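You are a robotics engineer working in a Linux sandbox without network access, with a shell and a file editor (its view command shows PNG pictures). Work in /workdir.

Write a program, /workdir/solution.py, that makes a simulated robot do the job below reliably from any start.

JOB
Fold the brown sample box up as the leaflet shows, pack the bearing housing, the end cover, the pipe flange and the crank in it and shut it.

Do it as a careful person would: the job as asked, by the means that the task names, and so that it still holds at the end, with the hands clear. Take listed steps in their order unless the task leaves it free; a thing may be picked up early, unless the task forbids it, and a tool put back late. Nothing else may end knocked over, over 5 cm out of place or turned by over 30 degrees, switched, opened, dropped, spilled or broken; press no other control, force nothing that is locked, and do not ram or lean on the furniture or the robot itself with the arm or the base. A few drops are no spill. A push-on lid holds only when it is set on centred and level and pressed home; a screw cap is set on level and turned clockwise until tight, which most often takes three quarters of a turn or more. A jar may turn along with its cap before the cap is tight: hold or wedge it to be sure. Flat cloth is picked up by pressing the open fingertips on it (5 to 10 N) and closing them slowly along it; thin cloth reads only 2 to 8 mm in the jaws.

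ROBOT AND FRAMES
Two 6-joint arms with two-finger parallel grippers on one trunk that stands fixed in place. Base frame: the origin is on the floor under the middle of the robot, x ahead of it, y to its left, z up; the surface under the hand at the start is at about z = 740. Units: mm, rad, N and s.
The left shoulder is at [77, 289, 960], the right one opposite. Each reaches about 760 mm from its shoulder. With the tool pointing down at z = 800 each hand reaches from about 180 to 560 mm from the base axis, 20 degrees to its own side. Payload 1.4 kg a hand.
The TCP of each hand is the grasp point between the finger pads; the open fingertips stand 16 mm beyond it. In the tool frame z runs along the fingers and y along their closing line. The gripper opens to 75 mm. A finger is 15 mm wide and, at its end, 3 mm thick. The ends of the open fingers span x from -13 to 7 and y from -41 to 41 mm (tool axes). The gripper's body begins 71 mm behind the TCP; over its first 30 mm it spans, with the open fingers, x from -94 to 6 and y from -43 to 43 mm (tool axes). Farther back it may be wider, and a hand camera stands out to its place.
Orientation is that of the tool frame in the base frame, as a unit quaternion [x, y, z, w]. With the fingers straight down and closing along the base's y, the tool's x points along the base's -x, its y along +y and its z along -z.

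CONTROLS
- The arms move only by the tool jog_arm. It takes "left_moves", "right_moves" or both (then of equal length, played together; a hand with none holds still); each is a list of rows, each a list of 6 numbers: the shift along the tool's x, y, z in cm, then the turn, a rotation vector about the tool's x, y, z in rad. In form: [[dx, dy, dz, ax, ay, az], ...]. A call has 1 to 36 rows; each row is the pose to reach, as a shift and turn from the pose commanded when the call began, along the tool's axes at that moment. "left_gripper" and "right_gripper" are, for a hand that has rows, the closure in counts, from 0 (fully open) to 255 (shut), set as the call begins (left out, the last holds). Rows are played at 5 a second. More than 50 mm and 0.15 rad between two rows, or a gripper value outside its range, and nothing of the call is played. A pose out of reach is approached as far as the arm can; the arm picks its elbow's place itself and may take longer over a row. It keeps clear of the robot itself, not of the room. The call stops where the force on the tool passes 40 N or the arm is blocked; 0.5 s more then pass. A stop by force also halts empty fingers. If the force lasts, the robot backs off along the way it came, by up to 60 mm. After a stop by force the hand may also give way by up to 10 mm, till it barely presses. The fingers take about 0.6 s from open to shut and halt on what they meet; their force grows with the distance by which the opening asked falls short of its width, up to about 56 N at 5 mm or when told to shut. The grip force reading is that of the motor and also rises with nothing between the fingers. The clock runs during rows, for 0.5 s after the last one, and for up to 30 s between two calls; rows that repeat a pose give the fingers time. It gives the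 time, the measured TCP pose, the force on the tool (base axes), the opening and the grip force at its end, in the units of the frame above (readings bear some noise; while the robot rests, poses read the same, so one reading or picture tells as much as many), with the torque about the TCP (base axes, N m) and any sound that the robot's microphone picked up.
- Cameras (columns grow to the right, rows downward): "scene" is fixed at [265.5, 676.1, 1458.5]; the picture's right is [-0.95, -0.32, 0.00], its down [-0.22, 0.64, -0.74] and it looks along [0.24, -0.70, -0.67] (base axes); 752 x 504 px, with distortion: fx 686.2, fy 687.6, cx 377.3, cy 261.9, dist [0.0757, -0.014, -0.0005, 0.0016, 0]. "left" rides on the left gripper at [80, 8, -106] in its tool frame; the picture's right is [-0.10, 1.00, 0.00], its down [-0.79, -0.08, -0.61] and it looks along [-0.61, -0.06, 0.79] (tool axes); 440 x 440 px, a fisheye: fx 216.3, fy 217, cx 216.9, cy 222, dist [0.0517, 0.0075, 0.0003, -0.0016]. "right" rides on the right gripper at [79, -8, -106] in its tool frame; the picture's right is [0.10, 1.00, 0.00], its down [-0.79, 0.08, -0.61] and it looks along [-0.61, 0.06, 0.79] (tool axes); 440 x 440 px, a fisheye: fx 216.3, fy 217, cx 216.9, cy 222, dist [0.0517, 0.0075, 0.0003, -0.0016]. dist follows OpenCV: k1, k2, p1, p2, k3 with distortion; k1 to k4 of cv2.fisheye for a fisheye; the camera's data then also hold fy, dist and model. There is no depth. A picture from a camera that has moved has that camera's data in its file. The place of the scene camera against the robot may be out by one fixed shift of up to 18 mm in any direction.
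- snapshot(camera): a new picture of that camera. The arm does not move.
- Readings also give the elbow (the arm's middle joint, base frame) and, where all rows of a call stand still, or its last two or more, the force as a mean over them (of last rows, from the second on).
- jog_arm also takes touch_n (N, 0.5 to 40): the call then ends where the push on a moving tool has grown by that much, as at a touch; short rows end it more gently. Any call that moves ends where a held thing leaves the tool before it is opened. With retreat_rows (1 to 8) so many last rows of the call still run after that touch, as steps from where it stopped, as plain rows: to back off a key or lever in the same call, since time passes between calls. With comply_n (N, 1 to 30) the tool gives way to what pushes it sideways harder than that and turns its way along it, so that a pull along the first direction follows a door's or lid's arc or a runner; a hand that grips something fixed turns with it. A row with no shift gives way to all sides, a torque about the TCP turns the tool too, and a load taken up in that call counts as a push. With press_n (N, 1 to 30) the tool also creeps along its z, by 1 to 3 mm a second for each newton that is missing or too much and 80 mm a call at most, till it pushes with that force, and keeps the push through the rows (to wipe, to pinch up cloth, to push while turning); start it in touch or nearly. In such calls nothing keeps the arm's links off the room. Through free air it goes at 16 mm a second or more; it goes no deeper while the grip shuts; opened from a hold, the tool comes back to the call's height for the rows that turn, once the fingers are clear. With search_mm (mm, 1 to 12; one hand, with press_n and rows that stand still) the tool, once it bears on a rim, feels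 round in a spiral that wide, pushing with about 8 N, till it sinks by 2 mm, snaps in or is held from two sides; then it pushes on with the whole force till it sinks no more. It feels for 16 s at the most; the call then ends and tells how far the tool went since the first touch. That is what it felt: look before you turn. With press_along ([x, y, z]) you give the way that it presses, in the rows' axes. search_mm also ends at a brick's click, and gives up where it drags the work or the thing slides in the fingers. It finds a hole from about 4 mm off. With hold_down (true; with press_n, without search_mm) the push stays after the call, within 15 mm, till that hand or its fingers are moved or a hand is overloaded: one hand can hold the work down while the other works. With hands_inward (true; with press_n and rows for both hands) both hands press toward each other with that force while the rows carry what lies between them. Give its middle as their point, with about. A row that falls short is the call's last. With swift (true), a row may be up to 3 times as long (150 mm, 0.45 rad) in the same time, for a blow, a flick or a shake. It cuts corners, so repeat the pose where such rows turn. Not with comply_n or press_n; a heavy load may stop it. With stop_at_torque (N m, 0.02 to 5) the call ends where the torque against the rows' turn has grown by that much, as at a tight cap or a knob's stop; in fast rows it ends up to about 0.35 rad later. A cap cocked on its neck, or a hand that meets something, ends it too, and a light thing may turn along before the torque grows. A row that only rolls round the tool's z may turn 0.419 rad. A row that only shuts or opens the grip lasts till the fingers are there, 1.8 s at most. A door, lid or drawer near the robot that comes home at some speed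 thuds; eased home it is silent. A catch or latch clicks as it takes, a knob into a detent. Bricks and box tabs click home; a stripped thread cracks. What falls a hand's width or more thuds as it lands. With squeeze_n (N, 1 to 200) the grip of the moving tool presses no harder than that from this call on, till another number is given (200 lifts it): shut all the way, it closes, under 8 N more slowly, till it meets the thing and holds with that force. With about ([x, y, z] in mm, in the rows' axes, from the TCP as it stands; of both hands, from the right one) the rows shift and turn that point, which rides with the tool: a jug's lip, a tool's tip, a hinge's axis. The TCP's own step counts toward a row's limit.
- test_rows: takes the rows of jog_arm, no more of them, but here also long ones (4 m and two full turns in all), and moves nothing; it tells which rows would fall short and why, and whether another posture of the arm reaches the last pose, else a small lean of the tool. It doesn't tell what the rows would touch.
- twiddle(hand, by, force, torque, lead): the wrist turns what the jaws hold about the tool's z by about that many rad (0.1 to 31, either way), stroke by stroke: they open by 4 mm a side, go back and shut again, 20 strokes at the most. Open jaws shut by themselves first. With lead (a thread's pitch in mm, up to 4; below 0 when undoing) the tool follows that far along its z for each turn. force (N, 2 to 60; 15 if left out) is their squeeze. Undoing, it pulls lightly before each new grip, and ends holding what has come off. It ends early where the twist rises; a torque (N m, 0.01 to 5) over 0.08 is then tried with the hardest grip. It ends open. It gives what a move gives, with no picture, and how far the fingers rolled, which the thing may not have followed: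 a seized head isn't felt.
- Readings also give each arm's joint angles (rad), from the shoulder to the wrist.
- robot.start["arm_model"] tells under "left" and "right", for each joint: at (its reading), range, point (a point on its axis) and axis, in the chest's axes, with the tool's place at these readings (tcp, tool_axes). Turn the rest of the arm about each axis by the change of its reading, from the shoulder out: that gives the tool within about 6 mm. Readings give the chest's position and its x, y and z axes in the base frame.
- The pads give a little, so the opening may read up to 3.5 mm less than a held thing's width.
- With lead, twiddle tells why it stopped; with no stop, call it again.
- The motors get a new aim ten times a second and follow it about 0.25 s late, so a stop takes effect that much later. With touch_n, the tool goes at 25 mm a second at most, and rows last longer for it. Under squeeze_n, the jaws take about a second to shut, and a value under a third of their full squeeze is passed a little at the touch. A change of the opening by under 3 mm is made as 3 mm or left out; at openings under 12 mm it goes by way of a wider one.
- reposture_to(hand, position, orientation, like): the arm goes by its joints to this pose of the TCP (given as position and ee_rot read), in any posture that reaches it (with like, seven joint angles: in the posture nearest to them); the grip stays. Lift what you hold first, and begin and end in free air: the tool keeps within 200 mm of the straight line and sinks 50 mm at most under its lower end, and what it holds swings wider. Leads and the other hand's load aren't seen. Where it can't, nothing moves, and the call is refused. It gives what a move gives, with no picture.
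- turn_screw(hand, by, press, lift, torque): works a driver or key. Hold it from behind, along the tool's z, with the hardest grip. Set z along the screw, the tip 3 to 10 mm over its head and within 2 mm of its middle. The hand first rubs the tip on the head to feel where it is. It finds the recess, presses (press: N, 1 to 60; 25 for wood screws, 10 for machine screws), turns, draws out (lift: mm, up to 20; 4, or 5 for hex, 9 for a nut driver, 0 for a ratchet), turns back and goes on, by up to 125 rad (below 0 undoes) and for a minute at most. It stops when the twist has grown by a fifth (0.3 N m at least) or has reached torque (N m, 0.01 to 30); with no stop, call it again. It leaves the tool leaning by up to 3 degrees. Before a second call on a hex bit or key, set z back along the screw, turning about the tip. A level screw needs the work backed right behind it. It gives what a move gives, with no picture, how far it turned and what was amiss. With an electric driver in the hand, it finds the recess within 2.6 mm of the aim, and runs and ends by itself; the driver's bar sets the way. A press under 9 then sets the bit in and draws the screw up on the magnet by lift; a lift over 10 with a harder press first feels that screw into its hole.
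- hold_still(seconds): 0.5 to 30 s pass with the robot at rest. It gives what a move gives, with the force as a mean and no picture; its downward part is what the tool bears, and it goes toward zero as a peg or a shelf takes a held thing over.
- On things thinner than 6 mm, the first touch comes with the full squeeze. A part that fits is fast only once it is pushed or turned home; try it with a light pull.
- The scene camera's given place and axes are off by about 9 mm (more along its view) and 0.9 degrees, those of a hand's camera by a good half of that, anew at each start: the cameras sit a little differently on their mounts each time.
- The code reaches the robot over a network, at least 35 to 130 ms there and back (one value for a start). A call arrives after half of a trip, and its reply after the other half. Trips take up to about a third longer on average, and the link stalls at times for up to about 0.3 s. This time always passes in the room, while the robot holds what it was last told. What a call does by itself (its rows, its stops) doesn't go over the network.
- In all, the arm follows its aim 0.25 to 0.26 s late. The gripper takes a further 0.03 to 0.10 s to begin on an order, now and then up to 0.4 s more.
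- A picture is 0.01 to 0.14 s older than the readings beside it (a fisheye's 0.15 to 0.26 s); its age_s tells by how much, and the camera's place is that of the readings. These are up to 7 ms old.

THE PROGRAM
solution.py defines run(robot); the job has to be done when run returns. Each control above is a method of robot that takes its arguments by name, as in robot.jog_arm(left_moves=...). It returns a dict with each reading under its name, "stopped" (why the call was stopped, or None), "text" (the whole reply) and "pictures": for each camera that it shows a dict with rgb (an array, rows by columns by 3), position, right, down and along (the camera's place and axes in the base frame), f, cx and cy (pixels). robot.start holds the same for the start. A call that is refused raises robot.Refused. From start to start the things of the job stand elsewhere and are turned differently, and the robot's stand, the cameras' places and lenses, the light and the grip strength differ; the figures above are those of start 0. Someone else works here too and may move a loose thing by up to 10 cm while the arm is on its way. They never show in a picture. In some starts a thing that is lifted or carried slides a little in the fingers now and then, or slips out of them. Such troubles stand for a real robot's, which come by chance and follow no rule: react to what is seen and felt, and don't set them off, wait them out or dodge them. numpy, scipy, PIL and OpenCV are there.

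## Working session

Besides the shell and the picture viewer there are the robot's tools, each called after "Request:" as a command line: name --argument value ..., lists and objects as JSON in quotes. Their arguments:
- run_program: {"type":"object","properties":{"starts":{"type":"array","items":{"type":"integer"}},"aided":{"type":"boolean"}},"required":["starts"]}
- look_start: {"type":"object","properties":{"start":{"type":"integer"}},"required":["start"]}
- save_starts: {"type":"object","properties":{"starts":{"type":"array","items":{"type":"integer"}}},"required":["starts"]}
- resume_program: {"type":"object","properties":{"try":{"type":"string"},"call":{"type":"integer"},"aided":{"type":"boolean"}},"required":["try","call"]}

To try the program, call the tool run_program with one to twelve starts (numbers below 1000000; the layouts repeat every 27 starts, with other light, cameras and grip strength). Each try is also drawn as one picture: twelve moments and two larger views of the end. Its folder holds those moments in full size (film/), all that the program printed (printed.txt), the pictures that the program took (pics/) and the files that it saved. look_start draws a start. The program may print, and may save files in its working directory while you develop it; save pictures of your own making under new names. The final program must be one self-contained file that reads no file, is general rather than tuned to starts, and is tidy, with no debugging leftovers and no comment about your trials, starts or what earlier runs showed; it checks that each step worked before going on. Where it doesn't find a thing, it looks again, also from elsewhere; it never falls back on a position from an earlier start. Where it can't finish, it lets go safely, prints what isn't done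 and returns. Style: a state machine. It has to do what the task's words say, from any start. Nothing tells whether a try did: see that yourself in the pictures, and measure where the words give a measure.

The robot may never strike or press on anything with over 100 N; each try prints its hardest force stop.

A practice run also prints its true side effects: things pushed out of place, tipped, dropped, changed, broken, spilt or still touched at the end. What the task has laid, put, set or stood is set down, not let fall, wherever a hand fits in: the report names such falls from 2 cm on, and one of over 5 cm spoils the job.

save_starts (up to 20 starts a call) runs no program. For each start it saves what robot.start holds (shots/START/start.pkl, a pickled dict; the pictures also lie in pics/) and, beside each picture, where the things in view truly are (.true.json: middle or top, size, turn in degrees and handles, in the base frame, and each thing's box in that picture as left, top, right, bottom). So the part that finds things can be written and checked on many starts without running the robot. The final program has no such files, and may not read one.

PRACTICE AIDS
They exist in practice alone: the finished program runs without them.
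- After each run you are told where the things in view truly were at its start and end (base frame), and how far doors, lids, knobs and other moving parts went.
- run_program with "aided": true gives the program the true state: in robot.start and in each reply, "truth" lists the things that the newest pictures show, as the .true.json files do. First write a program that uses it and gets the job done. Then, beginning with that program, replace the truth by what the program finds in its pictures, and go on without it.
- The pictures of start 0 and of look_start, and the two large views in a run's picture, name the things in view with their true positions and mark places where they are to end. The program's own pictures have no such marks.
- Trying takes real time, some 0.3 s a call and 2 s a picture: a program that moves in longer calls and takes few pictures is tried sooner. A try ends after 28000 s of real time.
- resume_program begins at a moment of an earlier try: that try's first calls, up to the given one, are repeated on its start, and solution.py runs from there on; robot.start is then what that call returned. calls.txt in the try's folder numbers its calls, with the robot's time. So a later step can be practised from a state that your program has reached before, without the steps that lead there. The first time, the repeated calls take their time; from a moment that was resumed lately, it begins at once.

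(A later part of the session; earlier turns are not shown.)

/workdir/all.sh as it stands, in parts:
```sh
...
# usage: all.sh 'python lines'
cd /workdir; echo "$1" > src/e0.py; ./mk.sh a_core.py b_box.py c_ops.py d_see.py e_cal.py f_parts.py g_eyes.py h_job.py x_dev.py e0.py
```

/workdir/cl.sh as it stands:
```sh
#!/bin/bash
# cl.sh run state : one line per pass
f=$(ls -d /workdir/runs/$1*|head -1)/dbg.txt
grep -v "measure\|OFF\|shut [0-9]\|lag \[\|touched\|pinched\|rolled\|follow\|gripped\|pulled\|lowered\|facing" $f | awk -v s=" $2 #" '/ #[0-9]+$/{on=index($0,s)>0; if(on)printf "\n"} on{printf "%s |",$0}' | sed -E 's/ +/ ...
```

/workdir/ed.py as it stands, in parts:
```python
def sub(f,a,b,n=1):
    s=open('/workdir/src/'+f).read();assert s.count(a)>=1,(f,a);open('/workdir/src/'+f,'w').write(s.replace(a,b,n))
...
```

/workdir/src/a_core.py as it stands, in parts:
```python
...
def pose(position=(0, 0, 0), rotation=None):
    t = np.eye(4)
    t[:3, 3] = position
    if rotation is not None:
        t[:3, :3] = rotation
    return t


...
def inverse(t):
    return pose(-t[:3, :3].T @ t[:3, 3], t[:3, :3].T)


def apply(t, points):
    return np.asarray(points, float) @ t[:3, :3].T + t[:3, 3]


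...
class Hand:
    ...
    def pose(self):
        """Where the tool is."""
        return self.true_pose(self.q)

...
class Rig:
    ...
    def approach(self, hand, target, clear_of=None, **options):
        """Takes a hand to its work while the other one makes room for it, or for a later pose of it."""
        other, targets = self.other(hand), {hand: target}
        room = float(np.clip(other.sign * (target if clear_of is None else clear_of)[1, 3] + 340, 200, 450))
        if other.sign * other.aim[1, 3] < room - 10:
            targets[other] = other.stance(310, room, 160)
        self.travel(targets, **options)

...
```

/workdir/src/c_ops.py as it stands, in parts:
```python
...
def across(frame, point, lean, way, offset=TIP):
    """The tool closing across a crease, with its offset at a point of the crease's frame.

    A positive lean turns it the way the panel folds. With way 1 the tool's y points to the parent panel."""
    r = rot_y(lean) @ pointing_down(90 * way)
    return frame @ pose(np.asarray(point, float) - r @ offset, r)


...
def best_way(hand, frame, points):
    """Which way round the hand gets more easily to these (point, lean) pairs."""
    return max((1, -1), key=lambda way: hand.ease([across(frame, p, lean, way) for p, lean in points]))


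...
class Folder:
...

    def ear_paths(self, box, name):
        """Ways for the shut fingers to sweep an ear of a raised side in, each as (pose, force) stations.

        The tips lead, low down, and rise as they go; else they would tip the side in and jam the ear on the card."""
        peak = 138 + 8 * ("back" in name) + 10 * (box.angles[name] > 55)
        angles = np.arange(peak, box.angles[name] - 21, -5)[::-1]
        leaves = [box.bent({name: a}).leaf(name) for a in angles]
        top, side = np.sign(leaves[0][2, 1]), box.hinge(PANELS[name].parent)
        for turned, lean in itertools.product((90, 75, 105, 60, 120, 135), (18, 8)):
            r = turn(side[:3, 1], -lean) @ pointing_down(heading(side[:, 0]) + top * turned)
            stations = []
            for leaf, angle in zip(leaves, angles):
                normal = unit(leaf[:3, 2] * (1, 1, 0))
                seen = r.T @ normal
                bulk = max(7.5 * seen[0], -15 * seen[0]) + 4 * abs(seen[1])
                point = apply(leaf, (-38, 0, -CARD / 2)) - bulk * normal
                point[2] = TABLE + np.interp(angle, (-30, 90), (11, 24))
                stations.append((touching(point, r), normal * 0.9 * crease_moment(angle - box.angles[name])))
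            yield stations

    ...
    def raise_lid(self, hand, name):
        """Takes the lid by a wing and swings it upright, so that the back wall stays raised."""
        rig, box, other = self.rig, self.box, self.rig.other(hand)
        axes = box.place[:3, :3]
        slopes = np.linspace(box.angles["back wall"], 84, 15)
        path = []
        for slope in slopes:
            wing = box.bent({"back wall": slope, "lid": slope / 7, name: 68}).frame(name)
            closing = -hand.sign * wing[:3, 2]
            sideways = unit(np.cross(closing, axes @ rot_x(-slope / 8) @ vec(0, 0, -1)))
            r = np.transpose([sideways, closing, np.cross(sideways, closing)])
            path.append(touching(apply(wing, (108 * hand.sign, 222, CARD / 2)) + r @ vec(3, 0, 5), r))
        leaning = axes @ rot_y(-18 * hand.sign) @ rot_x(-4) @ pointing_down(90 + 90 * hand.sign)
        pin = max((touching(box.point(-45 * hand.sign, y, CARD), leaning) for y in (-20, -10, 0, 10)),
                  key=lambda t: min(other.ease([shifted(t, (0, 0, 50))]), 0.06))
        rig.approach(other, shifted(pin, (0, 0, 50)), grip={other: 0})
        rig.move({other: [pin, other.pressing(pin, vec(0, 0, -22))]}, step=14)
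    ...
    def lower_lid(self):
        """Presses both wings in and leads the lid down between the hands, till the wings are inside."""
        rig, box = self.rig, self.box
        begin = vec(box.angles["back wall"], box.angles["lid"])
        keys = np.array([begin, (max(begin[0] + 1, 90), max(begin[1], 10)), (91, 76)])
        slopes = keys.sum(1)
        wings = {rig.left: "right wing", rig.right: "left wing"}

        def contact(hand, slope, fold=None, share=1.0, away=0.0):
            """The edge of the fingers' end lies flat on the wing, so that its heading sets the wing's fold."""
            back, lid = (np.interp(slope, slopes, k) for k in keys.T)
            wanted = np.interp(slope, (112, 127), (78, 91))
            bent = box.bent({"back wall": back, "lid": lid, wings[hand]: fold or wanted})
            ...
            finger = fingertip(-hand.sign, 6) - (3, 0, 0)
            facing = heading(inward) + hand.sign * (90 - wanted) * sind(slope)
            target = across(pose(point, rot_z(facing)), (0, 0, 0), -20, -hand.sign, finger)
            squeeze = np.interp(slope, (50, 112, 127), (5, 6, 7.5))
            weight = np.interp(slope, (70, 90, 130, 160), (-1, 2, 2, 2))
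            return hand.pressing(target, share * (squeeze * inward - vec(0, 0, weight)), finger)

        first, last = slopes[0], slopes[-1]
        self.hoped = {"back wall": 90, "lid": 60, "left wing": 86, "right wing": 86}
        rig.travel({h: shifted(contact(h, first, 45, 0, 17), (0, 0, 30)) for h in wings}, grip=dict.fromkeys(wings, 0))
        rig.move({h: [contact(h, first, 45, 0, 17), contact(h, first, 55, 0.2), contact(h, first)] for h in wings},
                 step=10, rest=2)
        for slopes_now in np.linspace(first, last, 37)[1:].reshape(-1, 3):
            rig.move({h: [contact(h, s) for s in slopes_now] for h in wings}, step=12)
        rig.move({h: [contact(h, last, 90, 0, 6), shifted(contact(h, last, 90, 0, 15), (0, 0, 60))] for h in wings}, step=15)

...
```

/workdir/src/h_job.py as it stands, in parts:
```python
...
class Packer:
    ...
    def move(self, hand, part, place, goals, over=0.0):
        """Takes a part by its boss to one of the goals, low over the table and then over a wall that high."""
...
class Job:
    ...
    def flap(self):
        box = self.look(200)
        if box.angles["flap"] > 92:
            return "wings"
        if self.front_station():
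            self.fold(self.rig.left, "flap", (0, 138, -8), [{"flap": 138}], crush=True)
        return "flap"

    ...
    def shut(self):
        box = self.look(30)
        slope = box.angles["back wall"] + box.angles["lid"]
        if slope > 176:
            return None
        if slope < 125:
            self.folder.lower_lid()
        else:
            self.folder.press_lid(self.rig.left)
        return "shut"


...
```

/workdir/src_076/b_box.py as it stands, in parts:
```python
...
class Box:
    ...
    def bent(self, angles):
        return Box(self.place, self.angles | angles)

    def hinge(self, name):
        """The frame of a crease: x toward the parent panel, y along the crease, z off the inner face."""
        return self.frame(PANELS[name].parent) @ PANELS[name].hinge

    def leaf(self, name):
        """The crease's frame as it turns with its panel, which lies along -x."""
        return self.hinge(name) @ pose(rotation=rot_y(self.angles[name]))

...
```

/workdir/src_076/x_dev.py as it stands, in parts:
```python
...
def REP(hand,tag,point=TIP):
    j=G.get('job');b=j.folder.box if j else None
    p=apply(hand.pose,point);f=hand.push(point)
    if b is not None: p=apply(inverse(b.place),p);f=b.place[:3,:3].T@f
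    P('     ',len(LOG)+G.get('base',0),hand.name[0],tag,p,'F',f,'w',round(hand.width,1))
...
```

```bash
cd /workdir; cat > /tmp/ed3.py <<'E'
from ed import *
sub('c_ops.py','''    def ear_paths(self''','''    def trim(self, hand, name, angle):
        """Pinches a crushed panel between the pads, which turn it back by the few degrees that its crease keeps."""
        rig, frame = self.rig, self.box.hinge(name)
        point = apply(inverse(frame) @ self.box.bent({name: angle}).leaf(name), (-9, 0, 0))
        target = across(frame, point, angle - 90, best_way(hand, frame, [(point, angle - 90)]))
        self.hoped = {name: angle}
        rig.approach(hand, target @ pose((0, 0, -40)), grip={hand: 24}, squeeze_n=200)
        rig.move({hand: target}, step=10, rest=1)
        rig.move({hand: target}, grip={hand: 0}, rest=4)
        REP(hand, f'trim {90+np.degrees(np.arcsin(-hand.pose[:3,2]@frame[:3,0])):.1f}')
        rig.move({hand: hand.aim}, grip={hand: 24}, rest=1)
        rig.move({hand: target @ pose((0, 0, -40))}, step=15)

    def ear_paths(self''')
sub('h_job.py','''        if box.angles["flap"] > 92:
            return "wings"
''','''        if box.angles["flap"] > 92:
            self.folder.trim(self.rig.left, "flap", 99)
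            self.seen = False
            return "wings"
''')
sub('c_ops.py','''            wing = box.bent({"back wall": slope, "lid": slope / 7, name: 68}).frame(name)
''','''            lid = np.interp(slope, slopes[[0, -1]], (box.angles["lid"], 12))
            wing = box.bent({"back wall": slope, "lid": lid, name: 68}).frame(name)
''')
sub('c_ops.py','(91, 76)])','(91, max(begin[1] + 3, 76))])')
sub('c_ops.py','self.hoped = {"back wall": 90, "lid": 60, "left wing"','self.hoped = {"back wall": 90, "lid": 74, "left wing"')
sub('h_job.py','''        if slope < 125:
''','''        if slope < 148:
''')
E
PYTHONPATH=/workdir python3 /tmp/ed3.py; for s in 58 61 68 71 72 74; do ./cl.sh 076_start$s shut 'LF|RF|F|T|I|LS|RS|LB|RB' | grep -v '^$' | tail -2| cut -c1-150; done; ./all.sh pass
```

```text
806 #2 | seen (415,1,90.6) B92 L75 LW91 RW88 FL104 | true B91 L75 LW89 RW88 FL102 | > press_lid left | 814 l lid pressed [44.9 -38. 35.5] F [0.1 0.1 -
815 #3 | seen (417,1,90.3) B89 L93 LW91 RW88 FL104 | true B91 L92 LW87 RW87 FL102 |END None [1, 6, 6, 6, 7, 6, 4, 9, 8, 6, 3] calls 820 clock 1429.0 r
798 #2 | seen (415,-3,89.7) B92 L72 LW89 RW89 FL103 | true B91 L72 LW87 RW88 FL102 | > press_lid left | 806 l lid pressed [43.9 -37.9 35.7] F [0.2 0.2
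807 #3 | seen (417,-0,89.8) B88 L94 LW89 RW89 FL103 | true B91 L92 LW87 RW87 FL103 |END None [2, 6, 2, 6, 8, 6, 4, 9, 4, 8, 3] calls 812 clock 1377.0 
792 #2 | seen (411,-7,90.5) B92 L74 LW84 RW87 FL104 | true B90 L74 LW86 RW88 FL102 | > press_lid left | 800 l lid pressed [46.1 -36.9 33.9] F [-0. 0.1
801 #3 | seen (414,-9,90.5) B91 L92 LW84 RW87 FL104 | true B91 L92 LW87 RW87 FL102 |END None [1, 5, 3, 5, 16, 6, 4, 8, 2, 7, 3] calls 806 clock 1400.1
665 #2 | seen (416,-1,90.5) B91 L74 LW65 RW83 FL103 | true B91 L74 LW88 RW87 FL102 | > press_lid left | 673 l lid pressed [45.7 -34.3 34.8] F [0.3 0.2
674 #3 | seen (417,-0,90.4) B90 L92 LW65 RW83 FL103 | true B90 L92 LW87 RW87 FL102 |END None [1, 4, 2, 7, 6, 5, 4, 11, 2, 6, 3] calls 679 clock 1137.8
656 #2 | seen (410,3,89.4) B91 L74 LW68 RW67 FL104 | true B91 L74 LW88 RW88 FL102 | > press_lid left | 664 l lid pressed [46.5 -35.2 35.8] F [0.1 -0.1
665 #3 | seen (411,4,89.5) B90 L93 LW68 RW67 FL104 | true B91 L92 LW87 RW87 FL102 |END None [1, 5, 3, 6, 7, 6, 4, 9, 2, 6, 3] calls 670 clock 1143.0 r
665 #2 | seen (409,3,89.8) B92 L74 LW92 RW67 FL104 | true B91 L74 LW89 RW89 FL102 | > press_lid left | 673 l lid pressed [44.2 -37.4 36.3] F [-0. -0. 
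674 #3 | seen (413,5,89.8) B91 L92 LW92 RW67 FL104 | true B90 L92 LW87 RW87 FL102 |END None [1, 4, 3, 6, 7, 6, 4, 9, 2, 7, 3] calls 679 clock 1156.5 r
```

Request:
run_program --starts '[73,81,83,87,91,96,97,100,86,93,94,102]' --aided true

```text
start 73: the program ran to its end; ended at 1198 s after 704 calls; force stops 0; side effects: none; picture: runs/077_start73/film.png
truly, at the start (base frame, mm): brown sample box middle [493.0, 70.0, 741.0], turned 107.0 degrees; bearing housing middle [381.0, 284.0, 751.0], turned 63.0 degrees; brown sample box inside top [491.0, 69.0, 743.0], turned 107.0 degrees; end cover middle [469.0, 319.0, 751.0], turned 131.0 degrees; pipe flange middle [379.0, -179.0, 752.0], turned 53.0 degrees; crank middle [350.0, -295.0, 751.0], turned 82.0 degrees; brown sample box left lid wing middle [344.0, -89.0, 741.0], turned to 0.0 degrees (shut 90.0, open 0.0); brown sample box lid middle [314.0, 14.0, 741.0], turned to 0.0 degrees (shut 90.0, open 0.0); brown sample box lid flap middle [232.0, -12.0, 741.0], turned to -0.0 degrees (shut 90.0, open 0.0); brown sample box left back ear middle [437.0, -69.0, 741.0], turned to 0.0 degrees (shut 90.0, open 0.0); brown sample box right back ear middle [367.0, 152.0, 741.0], turned to 0.0 degrees (shut 90.0, open 0.0); brown sample box right lid wing middle [280.0, 115.0, 741.0], turned to 0.0 degrees (shut 90.0, open 0.0); brown sample box back wall middle [401.0, 41.0, 741.0], turned to -0.0 degrees (shut 90.0, open 0.0); brown sample box right side middle [458.0, 181.0, 741.0], turned to 0.0 degrees (shut 90.0, open 0.0); brown sample box left side middle [528.0, -41.0, 741.0], turned to 0.0 degrees (shut 90.0, open 0.0); brown sample box right front ear middle [551.0, 210.0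, 741.0], turned to 0.0 degrees (shut 90.0, open 0.0)
truly, at the end (base frame, mm): brown sample box inside top [422.0, 0.0, 743.0], turned 89.0 degrees; brown sample box left side middle [423.0, -96.0, 761.0], turned to 91.0 degrees (shut 90.0, open 0.0); brown sample box right side middle [425.0, 97.0, 761.0], turned to 89.3 degrees (shut 90.0, open 0.0); brown sample box right lid wing middle [422.0, 93.0, 762.0], turned to 87.1 degrees (shut 90.0, open 0.0); brown sample box back wall middle [348.0, 1.0, 761.0], turned to 90.6 degrees (shut 90.0, open 0.0); brown sample box lid middle [419.0, 0.0, 777.0], turned to 92.2 degrees (shut 90.0, open 0.0); brown sample box wall top middle [497.0, -1.0, 781.0], turned to 82.1 degrees (shut 90.0, open 0.0); brown sample box inner wall middle [494.0, -1.0, 762.0], turned to 96.7 degrees (shut 90.0, open 0.0); brown sample box front wall middle [501.0, -1.0, 761.0], turned to 89.3 degrees (shut 90.0, open 0.0)
truly, parts that move: brown sample box left lid wing turns from 90 (shut) to 0 (open) degrees: 0 at the start, 0 to 98.1 on the way, 87.3 at the end; brown sample box lid turns from 90 (shut) to 0 (open) degrees: 0 at the start, -0.5 to 92.2 on the way, 92.2 at the end; brown sample box lid flap turns from 90 (shut) to 0 (open) degrees: -0 at the start, -0 to 172 on the way, 99.3 at the end; brown sample box left back ear turns from 90 (shut) to 0 (open) degrees: 0 at the start, -78.5 to 145 on the way, 90 at the end; brown sample box right back ear turns from 90 (shut) to 0 (open) degrees: 0 at the start, -52 to 149.8 on the way, 90 at the end; brown sample box right lid wing turns from 90 (shut) to 0 (open) degrees: 0 at the start, 0 to 97.9 on the way, 87.1 at the end; brown sample box back wall turns from 90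 (shut) to 0 (open) degrees: -0 at the start, -0.7 to 90.7 on the way, 90.6 at the end; brown sample box right side turns from 90 (shut) to 0 (open) degrees: 0 at the start, 0 to 153.1 on the way, 89.3 at the end

start 81: the program ran to its end; ended at 1274 s after 733 calls; force stops 0; side effects: none; picture: runs/077_start81/film.png
truly, at the start (base frame, mm): brown sample box middle [490.0, -25.0, 741.0], turned -12.0 degrees; bearing housing middle [252.0, 84.0, 751.0], turned -4.0 degrees; brown sample box inside top [491.0, -23.0, 743.0], turned -12.0 degrees; end cover middle [369.0, 235.0, 751.0], turned -147.0 degrees; pipe flange middle [335.0, -271.0, 752.0], turned 144.0 degrees; crank middle [207.0, -166.0, 751.0], turned 96.0 degrees; brown sample box left back ear middle [396.0, 92.0, 741.0], turned to 0.0 degrees (shut 90.0, open 0.0); brown sample box left front ear middle [357.0, -97.0, 741.0], turned to 0.0 degrees (shut 90.0, open 0.0); brown sample box inner wall middle [462.0, -164.0, 741.0], turned to 0.0 degrees (shut 90.0, open 0.0); brown sample box left lid wing middle [424.0, 182.0, 741.0], turned to 0.0 degrees (shut 90.0, open 0.0); brown sample box left side middle [377.0, -2.0, 741.0], turned to 0.0 degrees (shut 90.0, open 0.0); brown sample box wall top middle [466.0, -142.0, 741.0], turned to 0.0 degrees (shut 90.0, open 0.0); brown sample box front wall middle [471.0, -119.0, 741.0], turned to -0.0 degrees (shut 90.0, open 0.0); brown sample box back wall middle [510.0, 69.0, 741.0], turned to -0.0 degrees (shut 90.0, open 0.0); brown sample box lid middle [528.0, 158.0, 741.0], turned to 0.0 degrees (shut 90.0, open 0.0); brown sample box right front ear middle [584.0, -144.0, 741.0], turned to 0.0 degrees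 (shut 90.0, open 0.0)
truly, at the end (base frame, mm): brown sample box inside top [408.0, 1.0, 743.0], turned 90.0 degrees; brown sample box right side middle [409.0, 98.0, 761.0], turned to 90.2 degrees (shut 90.0, open 0.0); brown sample box right lid wing middle [407.0, 94.0, 762.0], turned to 87.2 degrees (shut 90.0, open 0.0); brown sample box left side middle [410.0, -95.0, 761.0], turned to 90.3 degrees (shut 90.0, open 0.0); brown sample box back wall middle [333.0, 1.0, 761.0], turned to 90.7 degrees (shut 90.0, open 0.0); brown sample box lid middle [405.0, 1.0, 777.0], turned to 92.1 degrees (shut 90.0, open 0.0); brown sample box wall top middle [483.0, 2.0, 781.0], turned to 80.9 degrees (shut 90.0, open 0.0); brown sample box inner wall middle [479.0, 2.0, 762.0], turned to 97.9 degrees (shut 90.0, open 0.0); brown sample box front wall middle [487.0, 2.0, 761.0], turned to 89.3 degrees (shut 90.0, open 0.0)
truly, parts that move: brown sample box left back ear turns from 90 (shut) to 0 (open) degrees: 0 at the start, -77.3 to 161.3 on the way, 92.8 at the end; brown sample box left front ear turns from 90 (shut) to 0 (open) degrees: 0 at the start, -77.3 to 148.9 on the way, 89.5 at the end; brown sample box inner wall turns from 90 (shut) to 0 (open) degrees: 0 at the start, 0 to 109.8 on the way, 97.9 at the end; brown sample box left lid wing turns from 90 (shut) to 0 (open) degrees: 0 at the start, 0 to 98.6 on the way, 87.2 at the end; brown sample box left side turns from 90 (shut) to 0 (open) degrees: 0 at the start, 0 to 160.2 on the way, 90.3 at the end; brown sample box wall top turns from 90 (shut) to 0 (open) degrees: 0 at the start, -1.1 to 97.9 on the way, 80.9 at the end; brown sample box front wall turns from 90 (shut) to 0 (open) degrees: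 -0 at the start, -0.7 to 91.1 on the way, 89.3 at the end; brown sample box back wall turns from 90 (shut) to 0 (open) degrees: -0 at the start, -0.4 to 90.7 on the way, 90.7 at the end
clear: stopped in row 1 (left hand): the held thing left the tool; the commanded pose is now the measured one

start 83: the program ran to its end; ended at 1114 s after 636 calls; force stops 0; side effects: none; picture: runs/077_start83/film.png
truly, at the start (base frame, mm): brown sample box middle [379.0, -55.0, 741.0], turned -94.0 degrees; bearing housing middle [506.0, 171.0, 751.0], turned 130.0 degrees; brown sample box inside top [381.0, -55.0, 743.0], turned -94.0 degrees; end cover middle [377.0, 226.0, 751.0], turned -162.0 degrees; pipe flange middle [398.0, -441.0, 752.0], turned 98.0 degrees; crank middle [301.0, -272.0, 751.0], turned -31.0 degrees; brown sample box left front ear middle [290.0, 68.0, 741.0], turned to 0.0 degrees (shut 90.0, open 0.0); brown sample box right side middle [371.0, -171.0, 741.0], turned to 0.0 degrees (shut 90.0, open 0.0); brown sample box right front ear middle [274.0, -164.0, 741.0], turned to 0.0 degrees (shut 90.0, open 0.0); brown sample box wall top middle [260.0, -47.0, 741.0], turned to 0.0 degrees (shut 90.0, open 0.0); brown sample box front wall middle [283.0, -48.0, 741.0], turned to -0.0 degrees (shut 90.0, open 0.0); brown sample box inner wall middle [238.0, -45.0, 741.0], turned to 0.0 degrees (shut 90.0, open 0.0); brown sample box left side middle [387.0, 61.0, 741.0], turned to 0.0 degrees (shut 90.0, open 0.0); brown sample box right back ear middle [466.0, -177.0, 741.0], turned to 0.0 degrees (shut 90.0, open 0.0); brown sample box back wall middle [475.0, -62.0, 741.0], turned to -0.0 degrees (shut 90.0,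 open 0.0); brown sample box left back ear middle [482.0, 54.0, 741.0], turned to 0.0 degrees (shut 90.0, open 0.0)
truly, at the end (base frame, mm): brown sample box inside top [423.0, -3.0, 743.0], turned 90.0 degrees; brown sample box left side middle [425.0, -100.0, 761.0], turned to 91.1 degrees (shut 90.0, open 0.0); brown sample box right side middle [424.0, 93.0, 761.0], turned to 91.2 degrees (shut 90.0, open 0.0); brown sample box right lid wing middle [421.0, 89.0, 762.0], turned to 87.4 degrees (shut 90.0, open 0.0); brown sample box back wall middle [348.0, -4.0, 761.0], turned to 90.6 degrees (shut 90.0, open 0.0); brown sample box lid middle [420.0, -4.0, 777.0], turned to 92.3 degrees (shut 90.0, open 0.0); brown sample box wall top middle [498.0, -3.0, 781.0], turned to 80.5 degrees (shut 90.0, open 0.0); brown sample box inner wall middle [494.0, -3.0, 763.0], turned to 98.3 degrees (shut 90.0, open 0.0); brown sample box front wall middle [501.0, -3.0, 761.0], turned to 89.3 degrees (shut 90.0, open 0.0)
truly, parts that move: brown sample box left front ear turns from 90 (shut) to 0 (open) degrees: 0 at the start, -78.9 to 153.7 on the way, 89.5 at the end; brown sample box right side turns from 90 (shut) to 0 (open) degrees: 0 at the start, 0 to 160 on the way, 91.2 at the end; brown sample box right front ear turns from 90 (shut) to 0 (open) degrees: 0 at the start, -76.9 to 156.8 on the way, 89.5 at the end; brown sample box wall top turns from 90 (shut) to 0 (open) degrees: 0 at the start, -0.9 to 98.2 on the way, 80.5 at the end; brown sample box front wall turns from 90 (shut) to 0 (open) degrees: -0 at the start, -0.8 to 91.5 on the way, 89.3 at the end; brown sample box inner wall turns from 90 (shut) to 0 (open) degrees: 0 at the start, 0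 to 109.5 on the way, 98.3 at the end; brown sample box left side turns from 90 (shut) to 0 (open) degrees: 0 at the start, 0 to 160.7 on the way, 91.1 at the end; brown sample box right back ear turns from 90 (shut) to 0 (open) degrees: 0 at the start, -76.9 to 165.2 on the way, 95.4 at the end

start 87: the program ran to its end; ended at 1193 s after 699 calls; force stops 0; side effects: none; picture: runs/077_start87/film.png
truly, at the start (base frame, mm): brown sample box middle [494.0, -42.0, 741.0], turned 58.0 degrees; bearing housing middle [423.0, 214.0, 751.0], turned -45.0 degrees; brown sample box inside top [493.0, -41.0, 743.0], turned 58.0 degrees; end cover middle [437.0, 361.0, 751.0], turned 125.0 degrees; pipe flange middle [375.0, -327.0, 752.0], turned 67.0 degrees; crank middle [406.0, -221.0, 751.0], turned -59.0 degrees; brown sample box right lid wing middle [390.0, 150.0, 741.0], turned to 0.0 degrees (shut 90.0, open 0.0); brown sample box lid middle [336.0, 58.0, 741.0], turned to -0.0 degrees (shut 90.0, open 0.0); brown sample box lid flap middle [262.0, 104.0, 741.0], turned to 0.0 degrees (shut 90.0, open 0.0); brown sample box right back ear middle [475.0, 107.0, 741.0], turned to 0.0 degrees (shut 90.0, open 0.0); brown sample box back wall middle [413.0, 10.0, 741.0], turned to -0.0 degrees (shut 90.0, open 0.0); brown sample box left lid wing middle [277.0, -31.0, 741.0], turned to 0.0 degrees (shut 90.0, open 0.0); brown sample box left back ear middle [352.0, -89.0, 741.0], turned to 0.0 degrees (shut 90.0, open 0.0); brown sample box right side middle [556.0, 57.0, 741.0], turned to 0.0 degrees (shut 90.0, open 0.0); brown sample box left side middle [433.0, -140.0, 741.0], turned to 0.0 degrees (shut 90.0, open 0.0); brown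 sample box left front ear middle [515.0, -192.0, 741.0], turned to 0.0 degrees (shut 90.0, open 0.0)
truly, at the end (base frame, mm): brown sample box inside top [417.0, -3.0, 743.0], turned 90.0 degrees; brown sample box left side middle [418.0, -99.0, 761.0], turned to 91.2 degrees (shut 90.0, open 0.0); brown sample box right side middle [419.0, 94.0, 761.0], turned to 90.5 degrees (shut 90.0, open 0.0); brown sample box right lid wing middle [417.0, 90.0, 762.0], turned to 87.2 degrees (shut 90.0, open 0.0); brown sample box back wall middle [343.0, -2.0, 761.0], turned to 90.6 degrees (shut 90.0, open 0.0); brown sample box lid middle [414.0, -3.0, 777.0], turned to 92.2 degrees (shut 90.0, open 0.0); brown sample box wall top middle [492.0, -3.0, 781.0], turned to 80.8 degrees (shut 90.0, open 0.0); brown sample box inner wall middle [489.0, -3.0, 762.0], turned to 98.0 degrees (shut 90.0, open 0.0); brown sample box front wall middle [496.0, -3.0, 761.0], turned to 89.3 degrees (shut 90.0, open 0.0)
truly, parts that move: brown sample box right lid wing turns from 90 (shut) to 0 (open) degrees: 0 at the start, 0 to 97.6 on the way, 87.2 at the end; brown sample box lid turns from 90 (shut) to 0 (open) degrees: -0 at the start, -0.7 to 92.2 on the way, 92.2 at the end; brown sample box lid flap turns from 90 (shut) to 0 (open) degrees: 0 at the start, 0 to 172 on the way, 100 at the end; brown sample box right back ear turns from 90 (shut) to 0 (open) degrees: 0 at the start, -78.2 to 153.2 on the way, 90 at the end; brown sample box back wall turns from 90 (shut) to 0 (open) degrees: -0 at the start, -0.3 to 90.7 on the way, 90.6 at the end; brown sample box left lid wing turns from 90 (shut) to 0 (open) degrees: 0 at the start, 0 to 98.7 on the way, 87.4 at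 the end; brown sample box left back ear turns from 90 (shut) to 0 (open) degrees: 0 at the start, -77.4 to 162.5 on the way, 95.8 at the end; brown sample box right side turns from 90 (shut) to 0 (open) degrees: 0 at the start, 0 to 160.4 on the way, 90.5 at the end
pack: the end cover isn't in the fingers

start 91: the program ran to its end; ended at 1138 s after 682 calls; force stops 6, the hardest at 40 N; side effects: none; picture: runs/077_start91/film.png
truly, at the start (base frame, mm): brown sample box middle [296.0, 13.0, 741.0], turned -103.0 degrees; bearing housing middle [321.0, 202.0, 751.0], turned 97.0 degrees; brown sample box inside top [297.0, 12.0, 743.0], turned -103.0 degrees; end cover middle [512.0, 142.0, 751.0], turned -148.0 degrees; pipe flange middle [265.0, -215.0, 752.0], turned 106.0 degrees; crank middle [358.0, -235.0, 751.0], turned -43.0 degrees; brown sample box right back ear middle [363.0, -121.0, 741.0], turned to 0.0 degrees (shut 90.0, open 0.0); brown sample box left side middle [321.0, 126.0, 741.0], turned to 0.0 degrees (shut 90.0, open 0.0); brown sample box right lid wing middle [457.0, -133.0, 741.0], turned to 0.0 degrees (shut 90.0, open 0.0); brown sample box left front ear middle [226.0, 147.0, 741.0], turned to 0.0 degrees (shut 90.0, open 0.0); brown sample box left back ear middle [414.0, 105.0, 741.0], turned to 0.0 degrees (shut 90.0, open 0.0); brown sample box right side middle [270.0, -101.0, 741.0], turned to 0.0 degrees (shut 90.0, open 0.0); brown sample box front wall middle [202.0, 34.0, 741.0], turned to -0.0 degrees (shut 90.0, open 0.0); brown sample box back wall middle [389.0, -8.0, 741.0], turned to -0.0 degrees (shut 90.0, open 0.0); brown sample box wall top middle [179.0, 39.0, 741.0],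 turned to -0.0 degrees (shut 90.0, open 0.0); brown sample box inner wall middle [157.0, 44.0, 741.0], turned to -0.0 degrees (shut 90.0, open 0.0)
truly, at the end (base frame, mm): brown sample box inside top [432.0, -3.0, 743.0], turned 91.0 degrees; brown sample box right side middle [432.0, 94.0, 761.0], turned to 90.1 degrees (shut 90.0, open 0.0); brown sample box left side middle [436.0, -99.0, 761.0], turned to 90.5 degrees (shut 90.0, open 0.0); brown sample box right lid wing middle [430.0, 90.0, 762.0], turned to 87.2 degrees (shut 90.0, open 0.0); brown sample box back wall middle [358.0, -4.0, 761.0], turned to 90.6 degrees (shut 90.0, open 0.0); brown sample box lid middle [429.0, -3.0, 777.0], turned to 92.2 degrees (shut 90.0, open 0.0); brown sample box wall top middle [508.0, -1.0, 781.0], turned to 80.5 degrees (shut 90.0, open 0.0); brown sample box inner wall middle [504.0, -1.0, 763.0], turned to 98.3 degrees (shut 90.0, open 0.0); brown sample box front wall middle [511.0, -1.0, 761.0], turned to 89.3 degrees (shut 90.0, open 0.0)
truly, parts that move: brown sample box right back ear turns from 90 (shut) to 0 (open) degrees: 0 at the start, -77.4 to 165.1 on the way, 95.2 at the end; brown sample box left side turns from 90 (shut) to 0 (open) degrees: 0 at the start, 0 to 159.7 on the way, 90.5 at the end; brown sample box right lid wing turns from 90 (shut) to 0 (open) degrees: 0 at the start, 0 to 96.2 on the way, 87.2 at the end; brown sample box left front ear turns from 90 (shut) to 0 (open) degrees: 0 at the start, -75.6 to 147.4 on the way, 89.5 at the end; brown sample box left back ear turns from 90 (shut) to 0 (open) degrees: 0 at the start, -75.5 to 153.6 on the way, 90.2 at the end; brown sample box right side turns from 90 (shut)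 to 0 (open) degrees: 0 at the start, 0 to 160.2 on the way, 90.1 at the end; brown sample box front wall turns from 90 (shut) to 0 (open) degrees: -0 at the start, -0.6 to 91 on the way, 89.3 at the end; brown sample box back wall turns from 90 (shut) to 0 (open) degrees: -0 at the start, -0.5 to 90.7 on the way, 90.6 at the end
ears: stopped in row 17 (left hand): the force on the tool passed its limit at 40 N (the readings are from after the stop); the commanded pose is now the measured one
ears: stopped in row 1 (left hand): the force on the tool passed its limit at 40 N (the readings are from after the stop); the commanded pose is now the measured one
ears: stopped in row 5 (left hand): the force on the tool passed its limit at 40 N (the readings are from after the stop); the commanded pose is now the measured one
ears: stopped in row 1 (left hand): the force on the tool passed its limit at 40 N (the readings are from after the stop); the commanded pose is now the measured one
ears: stopped in row 4 (left hand): the force on the tool passed its limit at 40 N (the readings are from after the stop); the commanded pose is now the measured one
ears: stopped in row 2 (left hand): the force on the tool passed its limit at 40 N (the readings are from after the stop); the commanded pose is now the measured one

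start 96: the program ran to its end; ended at 1232 s after 722 calls; force stops 0; side effects: none; picture: runs/077_start96/film.png
truly, at the start (base frame, mm): brown sample box middle [459.0, -69.0, 741.0], turned 64.0 degrees; bearing housing middle [374.0, 330.0, 751.0], turned 133.0 degrees; brown sample box inside top [458.0, -68.0, 743.0], turned 64.0 degrees; end cover middle [423.0, 205.0, 751.0], turned 180.0 degrees; pipe flange middle [293.0, -164.0, 752.0], turned 79.0 degrees; crank middle [281.0, -342.0, 751.0], turned 33.0 degrees; brown sample box right lid wing middle [335.0, 110.0, 741.0], turned to 0.0 degrees (shut 90.0, open 0.0); brown sample box lid middle [291.0, 13.0, 741.0], turned to 0.0 degrees (shut 90.0, open 0.0); brown sample box lid flap middle [213.0, 51.0, 741.0], turned to 0.0 degrees (shut 90.0, open 0.0); brown sample box right back ear middle [424.0, 77.0, 741.0], turned to 0.0 degrees (shut 90.0, open 0.0); brown sample box left back ear middle [323.0, -131.0, 741.0], turned to 0.0 degrees (shut 90.0, open 0.0); brown sample box back wall middle [373.0, -27.0, 741.0], turned to -0.0 degrees (shut 90.0, open 0.0); brown sample box left lid wing middle [242.0, -81.0, 741.0], turned to 0.0 degrees (shut 90.0, open 0.0); brown sample box left side middle [408.0, -173.0, 741.0], turned to 0.0 degrees (shut 90.0, open 0.0); brown sample box right side middle [510.0, 35.0, 741.0], turned to 0.0 degrees (shut 90.0, open 0.0); brown sample box left front ear middle [496.0, -216.0, 741.0], turned to 0.0 degrees (shut 90.0, open 0.0)
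truly, at the end (base frame, mm): brown sample box inside top [412.0, 3.0, 743.0], turned 90.0 degrees; brown sample box left side middle [414.0, -93.0, 761.0], turned to 91.2 degrees (shut 90.0, open 0.0); brown sample box right side middle [414.0, 100.0, 761.0], turned to 90.0 degrees (shut 90.0, open 0.0); brown sample box right lid wing middle [411.0, 96.0, 762.0], turned to 87.2 degrees (shut 90.0, open 0.0); brown sample box back wall middle [337.0, 3.0, 761.0], turned to 90.6 degrees (shut 90.0, open 0.0); brown sample box lid middle [409.0, 3.0, 777.0], turned to 92.3 degrees (shut 90.0, open 0.0); brown sample box wall top middle [487.0, 3.0, 781.0], turned to 82.6 degrees (shut 90.0, open 0.0); brown sample box inner wall middle [484.0, 3.0, 762.0], turned to 96.2 degrees (shut 90.0, open 0.0); brown sample box front wall middle [491.0, 3.0, 761.0], turned to 89.3 degrees (shut 90.0, open 0.0)
truly, parts that move: brown sample box right lid wing turns from 90 (shut) to 0 (open) degrees: 0 at the start, 0 to 99.3 on the way, 87.2 at the end; brown sample box lid turns from 90 (shut) to 0 (open) degrees: 0 at the start, -0.9 to 92.3 on the way, 92.3 at the end; brown sample box lid flap turns from 90 (shut) to 0 (open) degrees: 0 at the start, 0 to 172 on the way, 102.1 at the end; brown sample box right back ear turns from 90 (shut) to 0 (open) degrees: 0 at the start, -78.5 to 152.5 on the way, 90 at the end; brown sample box left back ear turns from 90 (shut) to 0 (open) degrees: 0 at the start, -78.6 to 160.6 on the way, 95.1 at the end; brown sample box back wall turns from 90 (shut) to 0 (open) degrees: -0 at the start, -0.4 to 90.7 on the way, 90.6 at the end; brown sample box left lid wing turns from 90 (shut) to 0 (open) degrees: 0 at the start, 0 to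 100 on the way, 87.4 at the end; brown sample box left side turns from 90 (shut) to 0 (open) degrees: 0 at the start, 0 to 160.6 on the way, 91.2 at the end
clear: stopped in row 13 (right hand): the held thing left the tool; the commanded pose is now the measured one

start 97: the program ran to its end; ended at 1632 s after 951 calls; force stops 0; side effects: none; picture: runs/077_start97/film.png
truly, at the start (base frame, mm): brown sample box middle [458.0, -85.0, 741.0], turned -67.0 degrees; bearing housing middle [591.0, 312.0, 751.0], turned -77.0 degrees; brown sample box inside top [460.0, -84.0, 743.0], turned -67.0 degrees; end cover middle [510.0, 140.0, 751.0], turned -38.0 degrees; pipe flange middle [391.0, -357.0, 752.0], turned 22.0 degrees; crank middle [682.0, -233.0, 751.0], turned 72.0 degrees; brown sample box wall top middle [348.0, -131.0, 741.0], turned to -0.0 degrees (shut 90.0, open 0.0); brown sample box inner wall middle [327.0, -139.0, 741.0], turned to 0.0 degrees (shut 90.0, open 0.0); brown sample box front wall middle [369.0, -122.0, 741.0], turned to -0.0 degrees (shut 90.0, open 0.0); brown sample box right front ear middle [413.0, -229.0, 741.0], turned to 0.0 degrees (shut 90.0, open 0.0); brown sample box right side middle [503.0, -192.0, 741.0], turned to 0.0 degrees (shut 90.0, open 0.0); brown sample box left front ear middle [324.0, -15.0, 741.0], turned to 0.0 degrees (shut 90.0, open 0.0); brown sample box left side middle [414.0, 22.0, 741.0], turned to 0.0 degrees (shut 90.0, open 0.0); brown sample box back wall middle [547.0, -48.0, 741.0], turned to -0.0 degrees (shut 90.0, open 0.0); brown sample box left back ear middle [502.0, 59.0, 741.0], turned to 0.0 degrees (shut 90.0, open 0.0); brown sample box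 right back ear middle [591.0, -155.0, 741.0], turned to 0.0 degrees (shut 90.0, open 0.0)
truly, at the end (base frame, mm): brown sample box inside top [414.0, -3.0, 743.0], turned 90.0 degrees; brown sample box left side middle [416.0, -100.0, 761.0], turned to 89.9 degrees (shut 90.0, open 0.0); brown sample box left lid wing middle [413.0, -96.0, 762.0], turned to 87.1 degrees (shut 90.0, open 0.0); brown sample box right side middle [416.0, 93.0, 761.0], turned to 90.1 degrees (shut 90.0, open 0.0); brown sample box right lid wing middle [413.0, 89.0, 762.0], turned to 87.2 degrees (shut 90.0, open 0.0); brown sample box back wall middle [340.0, -3.0, 761.0], turned to 90.6 degrees (shut 90.0, open 0.0); brown sample box lid middle [411.0, -3.0, 777.0], turned to 92.2 degrees (shut 90.0, open 0.0); brown sample box wall top middle [490.0, -4.0, 781.0], turned to 84.5 degrees (shut 90.0, open 0.0); brown sample box inner wall middle [486.0, -4.0, 762.0], turned to 94.4 degrees (shut 90.0, open 0.0); brown sample box front wall middle [493.0, -4.0, 761.0], turned to 89.2 degrees (shut 90.0, open 0.0)
truly, parts that move: brown sample box wall top turns from 90 (shut) to 0 (open) degrees: -0 at the start, -0.9 to 97.8 on the way, 84.5 at the end; brown sample box inner wall turns from 90 (shut) to 0 (open) degrees: 0 at the start, 0 to 109 on the way, 94.4 at the end; brown sample box front wall turns from 90 (shut) to 0 (open) degrees: -0 at the start, -0.6 to 91.1 on the way, 89.2 at the end; brown sample box right front ear turns from 90 (shut) to 0 (open) degrees: 0 at the start, -77.8 to 145.6 on the way, 89.5 at the end; brown sample box right side turns from 90 (shut) to 0 (open) degrees: 0 at the start, 0 to 160.3 on the way, 90.1 at the end; brown sample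 box left front ear turns from 90 (shut) to 0 (open) degrees: 0 at the start, -78.9 to 148.5 on the way, 89.5 at the end; brown sample box left side turns from 90 (shut) to 0 (open) degrees: 0 at the start, 0 to 160.9 on the way, 89.9 at the end; brown sample box back wall turns from 90 (shut) to 0 (open) degrees: -0 at the start, -0.5 to 90.7 on the way, 90.6 at the end

start 100: the program ran to its end; ended at 1180 s after 661 calls; force stops 0; side effects: none; picture: runs/077_start100/film.png
truly, at the start (base frame, mm): brown sample box middle [493.0, 70.0, 741.0], turned 107.0 degrees; bearing housing middle [381.0, 284.0, 751.0], turned 63.0 degrees; brown sample box inside top [491.0, 69.0, 743.0], turned 107.0 degrees; end cover middle [469.0, 319.0, 751.0], turned 131.0 degrees; pipe flange middle [379.0, -179.0, 752.0], turned 53.0 degrees; crank middle [350.0, -295.0, 751.0], turned 82.0 degrees; brown sample box right back ear middle [367.0, 152.0, 741.0], turned to 0.0 degrees (shut 90.0, open 0.0); brown sample box right lid wing middle [280.0, 114.0, 741.0], turned to 0.0 degrees (shut 90.0, open 0.0); brown sample box right side middle [458.0, 180.0, 741.0], turned to 0.0 degrees (shut 90.0, open 0.0); brown sample box lid flap middle [232.0, -13.0, 741.0], turned to -0.0 degrees (shut 90.0, open 0.0); brown sample box left lid wing middle [344.0, -89.0, 741.0], turned to 0.0 degrees (shut 90.0, open 0.0); brown sample box lid middle [314.0, 13.0, 741.0], turned to 0.0 degrees (shut 90.0, open 0.0); brown sample box back wall middle [401.0, 41.0, 741.0], turned to -0.0 degrees (shut 90.0, open 0.0); brown sample box right front ear middle [551.0, 209.0, 741.0], turned to 0.0 degrees (shut 90.0, open 0.0); brown sample box left back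 ear middle [437.0, -69.0, 741.0], turned to 0.0 degrees (shut 90.0, open 0.0); brown sample box front wall middle [585.0, 99.0, 741.0], turned to -0.0 degrees (shut 90.0, open 0.0)
truly, at the end (base frame, mm): brown sample box inside top [412.0, -1.0, 743.0], turned 90.0 degrees; brown sample box left side middle [413.0, -97.0, 761.0], turned to 91.3 degrees (shut 90.0, open 0.0); brown sample box right side middle [414.0, 95.0, 761.0], turned to 91.5 degrees (shut 90.0, open 0.0); brown sample box right lid wing middle [411.0, 91.0, 762.0], turned to 87.4 degrees (shut 90.0, open 0.0); brown sample box back wall middle [337.0, -1.0, 761.0], turned to 90.6 degrees (shut 90.0, open 0.0); brown sample box lid middle [409.0, -1.0, 777.0], turned to 92.2 degrees (shut 90.0, open 0.0); brown sample box wall top middle [487.0, -2.0, 781.0], turned to 80.3 degrees (shut 90.0, open 0.0); brown sample box inner wall middle [483.0, -2.0, 763.0], turned to 98.5 degrees (shut 90.0, open 0.0); brown sample box front wall middle [490.0, -2.0, 761.0], turned to 89.3 degrees (shut 90.0, open 0.0)
truly, parts that move: brown sample box right back ear turns from 90 (shut) to 0 (open) degrees: 0 at the start, -78.5 to 153.2 on the way, 90 at the end; brown sample box right lid wing turns from 90 (shut) to 0 (open) degrees: 0 at the start, 0 to 97.3 on the way, 87.4 at the end; brown sample box right side turns from 90 (shut) to 0 (open) degrees: 0 at the start, 0 to 160.5 on the way, 91.5 at the end; brown sample box lid flap turns from 90 (shut) to 0 (open) degrees: -0 at the start, -0 to 172 on the way, 100.5 at the end; brown sample box left lid wing turns from 90 (shut) to 0 (open) degrees: 0 at the start, 0 to 101.6 on the way, 87.4 at the end; brown sample box lid turns from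 90 (shut) to 0 (open) degrees: 0 at the start, -0.5 to 92.2 on the way, 92.2 at the end; brown sample box back wall turns from 90 (shut) to 0 (open) degrees: -0 at the start, -0.4 to 90.7 on the way, 90.6 at the end; brown sample box right front ear turns from 90 (shut) to 0 (open) degrees: 0 at the start, -78.5 to 165.3 on the way, 89.5 at the end

start 86: the program ran to its end; ended at 1091 s after 646 calls; force stops 1, the hardest at 40 N; side effects: none; picture: runs/077_start86/film.png
truly, at the start (base frame, mm): brown sample box middle [319.0, -66.0, 741.0], turned -91.0 degrees; bearing housing middle [402.0, 181.0, 751.0], turned -33.0 degrees; brown sample box inside top [321.0, -66.0, 743.0], turned -91.0 degrees; end cover middle [466.0, 354.0, 751.0], turned -11.0 degrees; pipe flange middle [337.0, -258.0, 752.0], turned -80.0 degrees; crank middle [380.0, -385.0, 751.0], turned 5.0 degrees; brown sample box right side middle [318.0, -182.0, 741.0], turned to 0.0 degrees (shut 90.0, open 0.0); brown sample box right back ear middle [413.0, -183.0, 741.0], turned to 0.0 degrees (shut 90.0, open 0.0); brown sample box left side middle [320.0, 50.0, 741.0], turned to 0.0 degrees (shut 90.0, open 0.0); brown sample box left front ear middle [223.0, 51.0, 741.0], turned to 0.0 degrees (shut 90.0, open 0.0); brown sample box back wall middle [415.0, -67.0, 741.0], turned to -0.0 degrees (shut 90.0, open 0.0); brown sample box left back ear middle [416.0, 49.0, 741.0], turned to 0.0 degrees (shut 90.0, open 0.0); brown sample box right front ear middle [220.0, -181.0, 741.0], turned to 0.0 degrees (shut 90.0, open 0.0); brown sample box right lid wing middle [508.0, -175.0, 741.0], turned to 0.0 degrees (shut 90.0, open 0.0); brown sample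 box front wall middle [223.0, -65.0, 741.0], turned to -0.0 degrees (shut 90.0, open 0.0); brown sample box lid middle [506.0, -68.0, 741.0], turned to 0.0 degrees (shut 90.0, open 0.0)
truly, at the end (base frame, mm): brown sample box inside top [413.0, 0.0, 743.0], turned 90.0 degrees; brown sample box left side middle [415.0, -96.0, 761.0], turned to 90.5 degrees (shut 90.0, open 0.0); brown sample box right side middle [415.0, 96.0, 761.0], turned to 91.3 degrees (shut 90.0, open 0.0); brown sample box right lid wing middle [412.0, 93.0, 762.0], turned to 87.4 degrees (shut 90.0, open 0.0); brown sample box back wall middle [338.0, 0.0, 761.0], turned to 90.7 degrees (shut 90.0, open 0.0); brown sample box lid middle [410.0, 0.0, 777.0], turned to 92.1 degrees (shut 90.0, open 0.0); brown sample box wall top middle [488.0, 0.0, 781.0], turned to 80.7 degrees (shut 90.0, open 0.0); brown sample box inner wall middle [484.0, 0.0, 762.0], turned to 98.1 degrees (shut 90.0, open 0.0); brown sample box front wall middle [492.0, 0.0, 761.0], turned to 89.3 degrees (shut 90.0, open 0.0)
truly, parts that move: brown sample box right side turns from 90 (shut) to 0 (open) degrees: 0 at the start, 0 to 160.3 on the way, 91.3 at the end; brown sample box right back ear turns from 90 (shut) to 0 (open) degrees: 0 at the start, -77.6 to 161.5 on the way, 93 at the end; brown sample box left side turns from 90 (shut) to 0 (open) degrees: 0 at the start, 0 to 160.4 on the way, 90.5 at the end; brown sample box left front ear turns from 90 (shut) to 0 (open) degrees: 0 at the start, -77.9 to 142.6 on the way, 89.5 at the end; brown sample box back wall turns from 90 (shut) to 0 (open) degrees: -0 at the start, -0.5 to 90.8 on the way, 90.7 at the end; brown sample box left back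 ear turns from 90 (shut) to 0 (open) degrees: 0 at the start, -77.9 to 162.7 on the way, 93.5 at the end; brown sample box right front ear turns from 90 (shut) to 0 (open) degrees: 0 at the start, -77.7 to 151.2 on the way, 89.5 at the end; brown sample box right lid wing turns from 90 (shut) to 0 (open) degrees: 0 at the start, 0 to 99.4 on the way, 87.4 at the end
sides: stopped in row 6 (left hand): the force on the tool passed its limit at 40 N (the readings are from after the stop); the commanded pose is now the measured one

start 93: the program ran to its end; ended at 1295 s after 719 calls; force stops 0; side effects: none; picture: runs/077_start93/film.png
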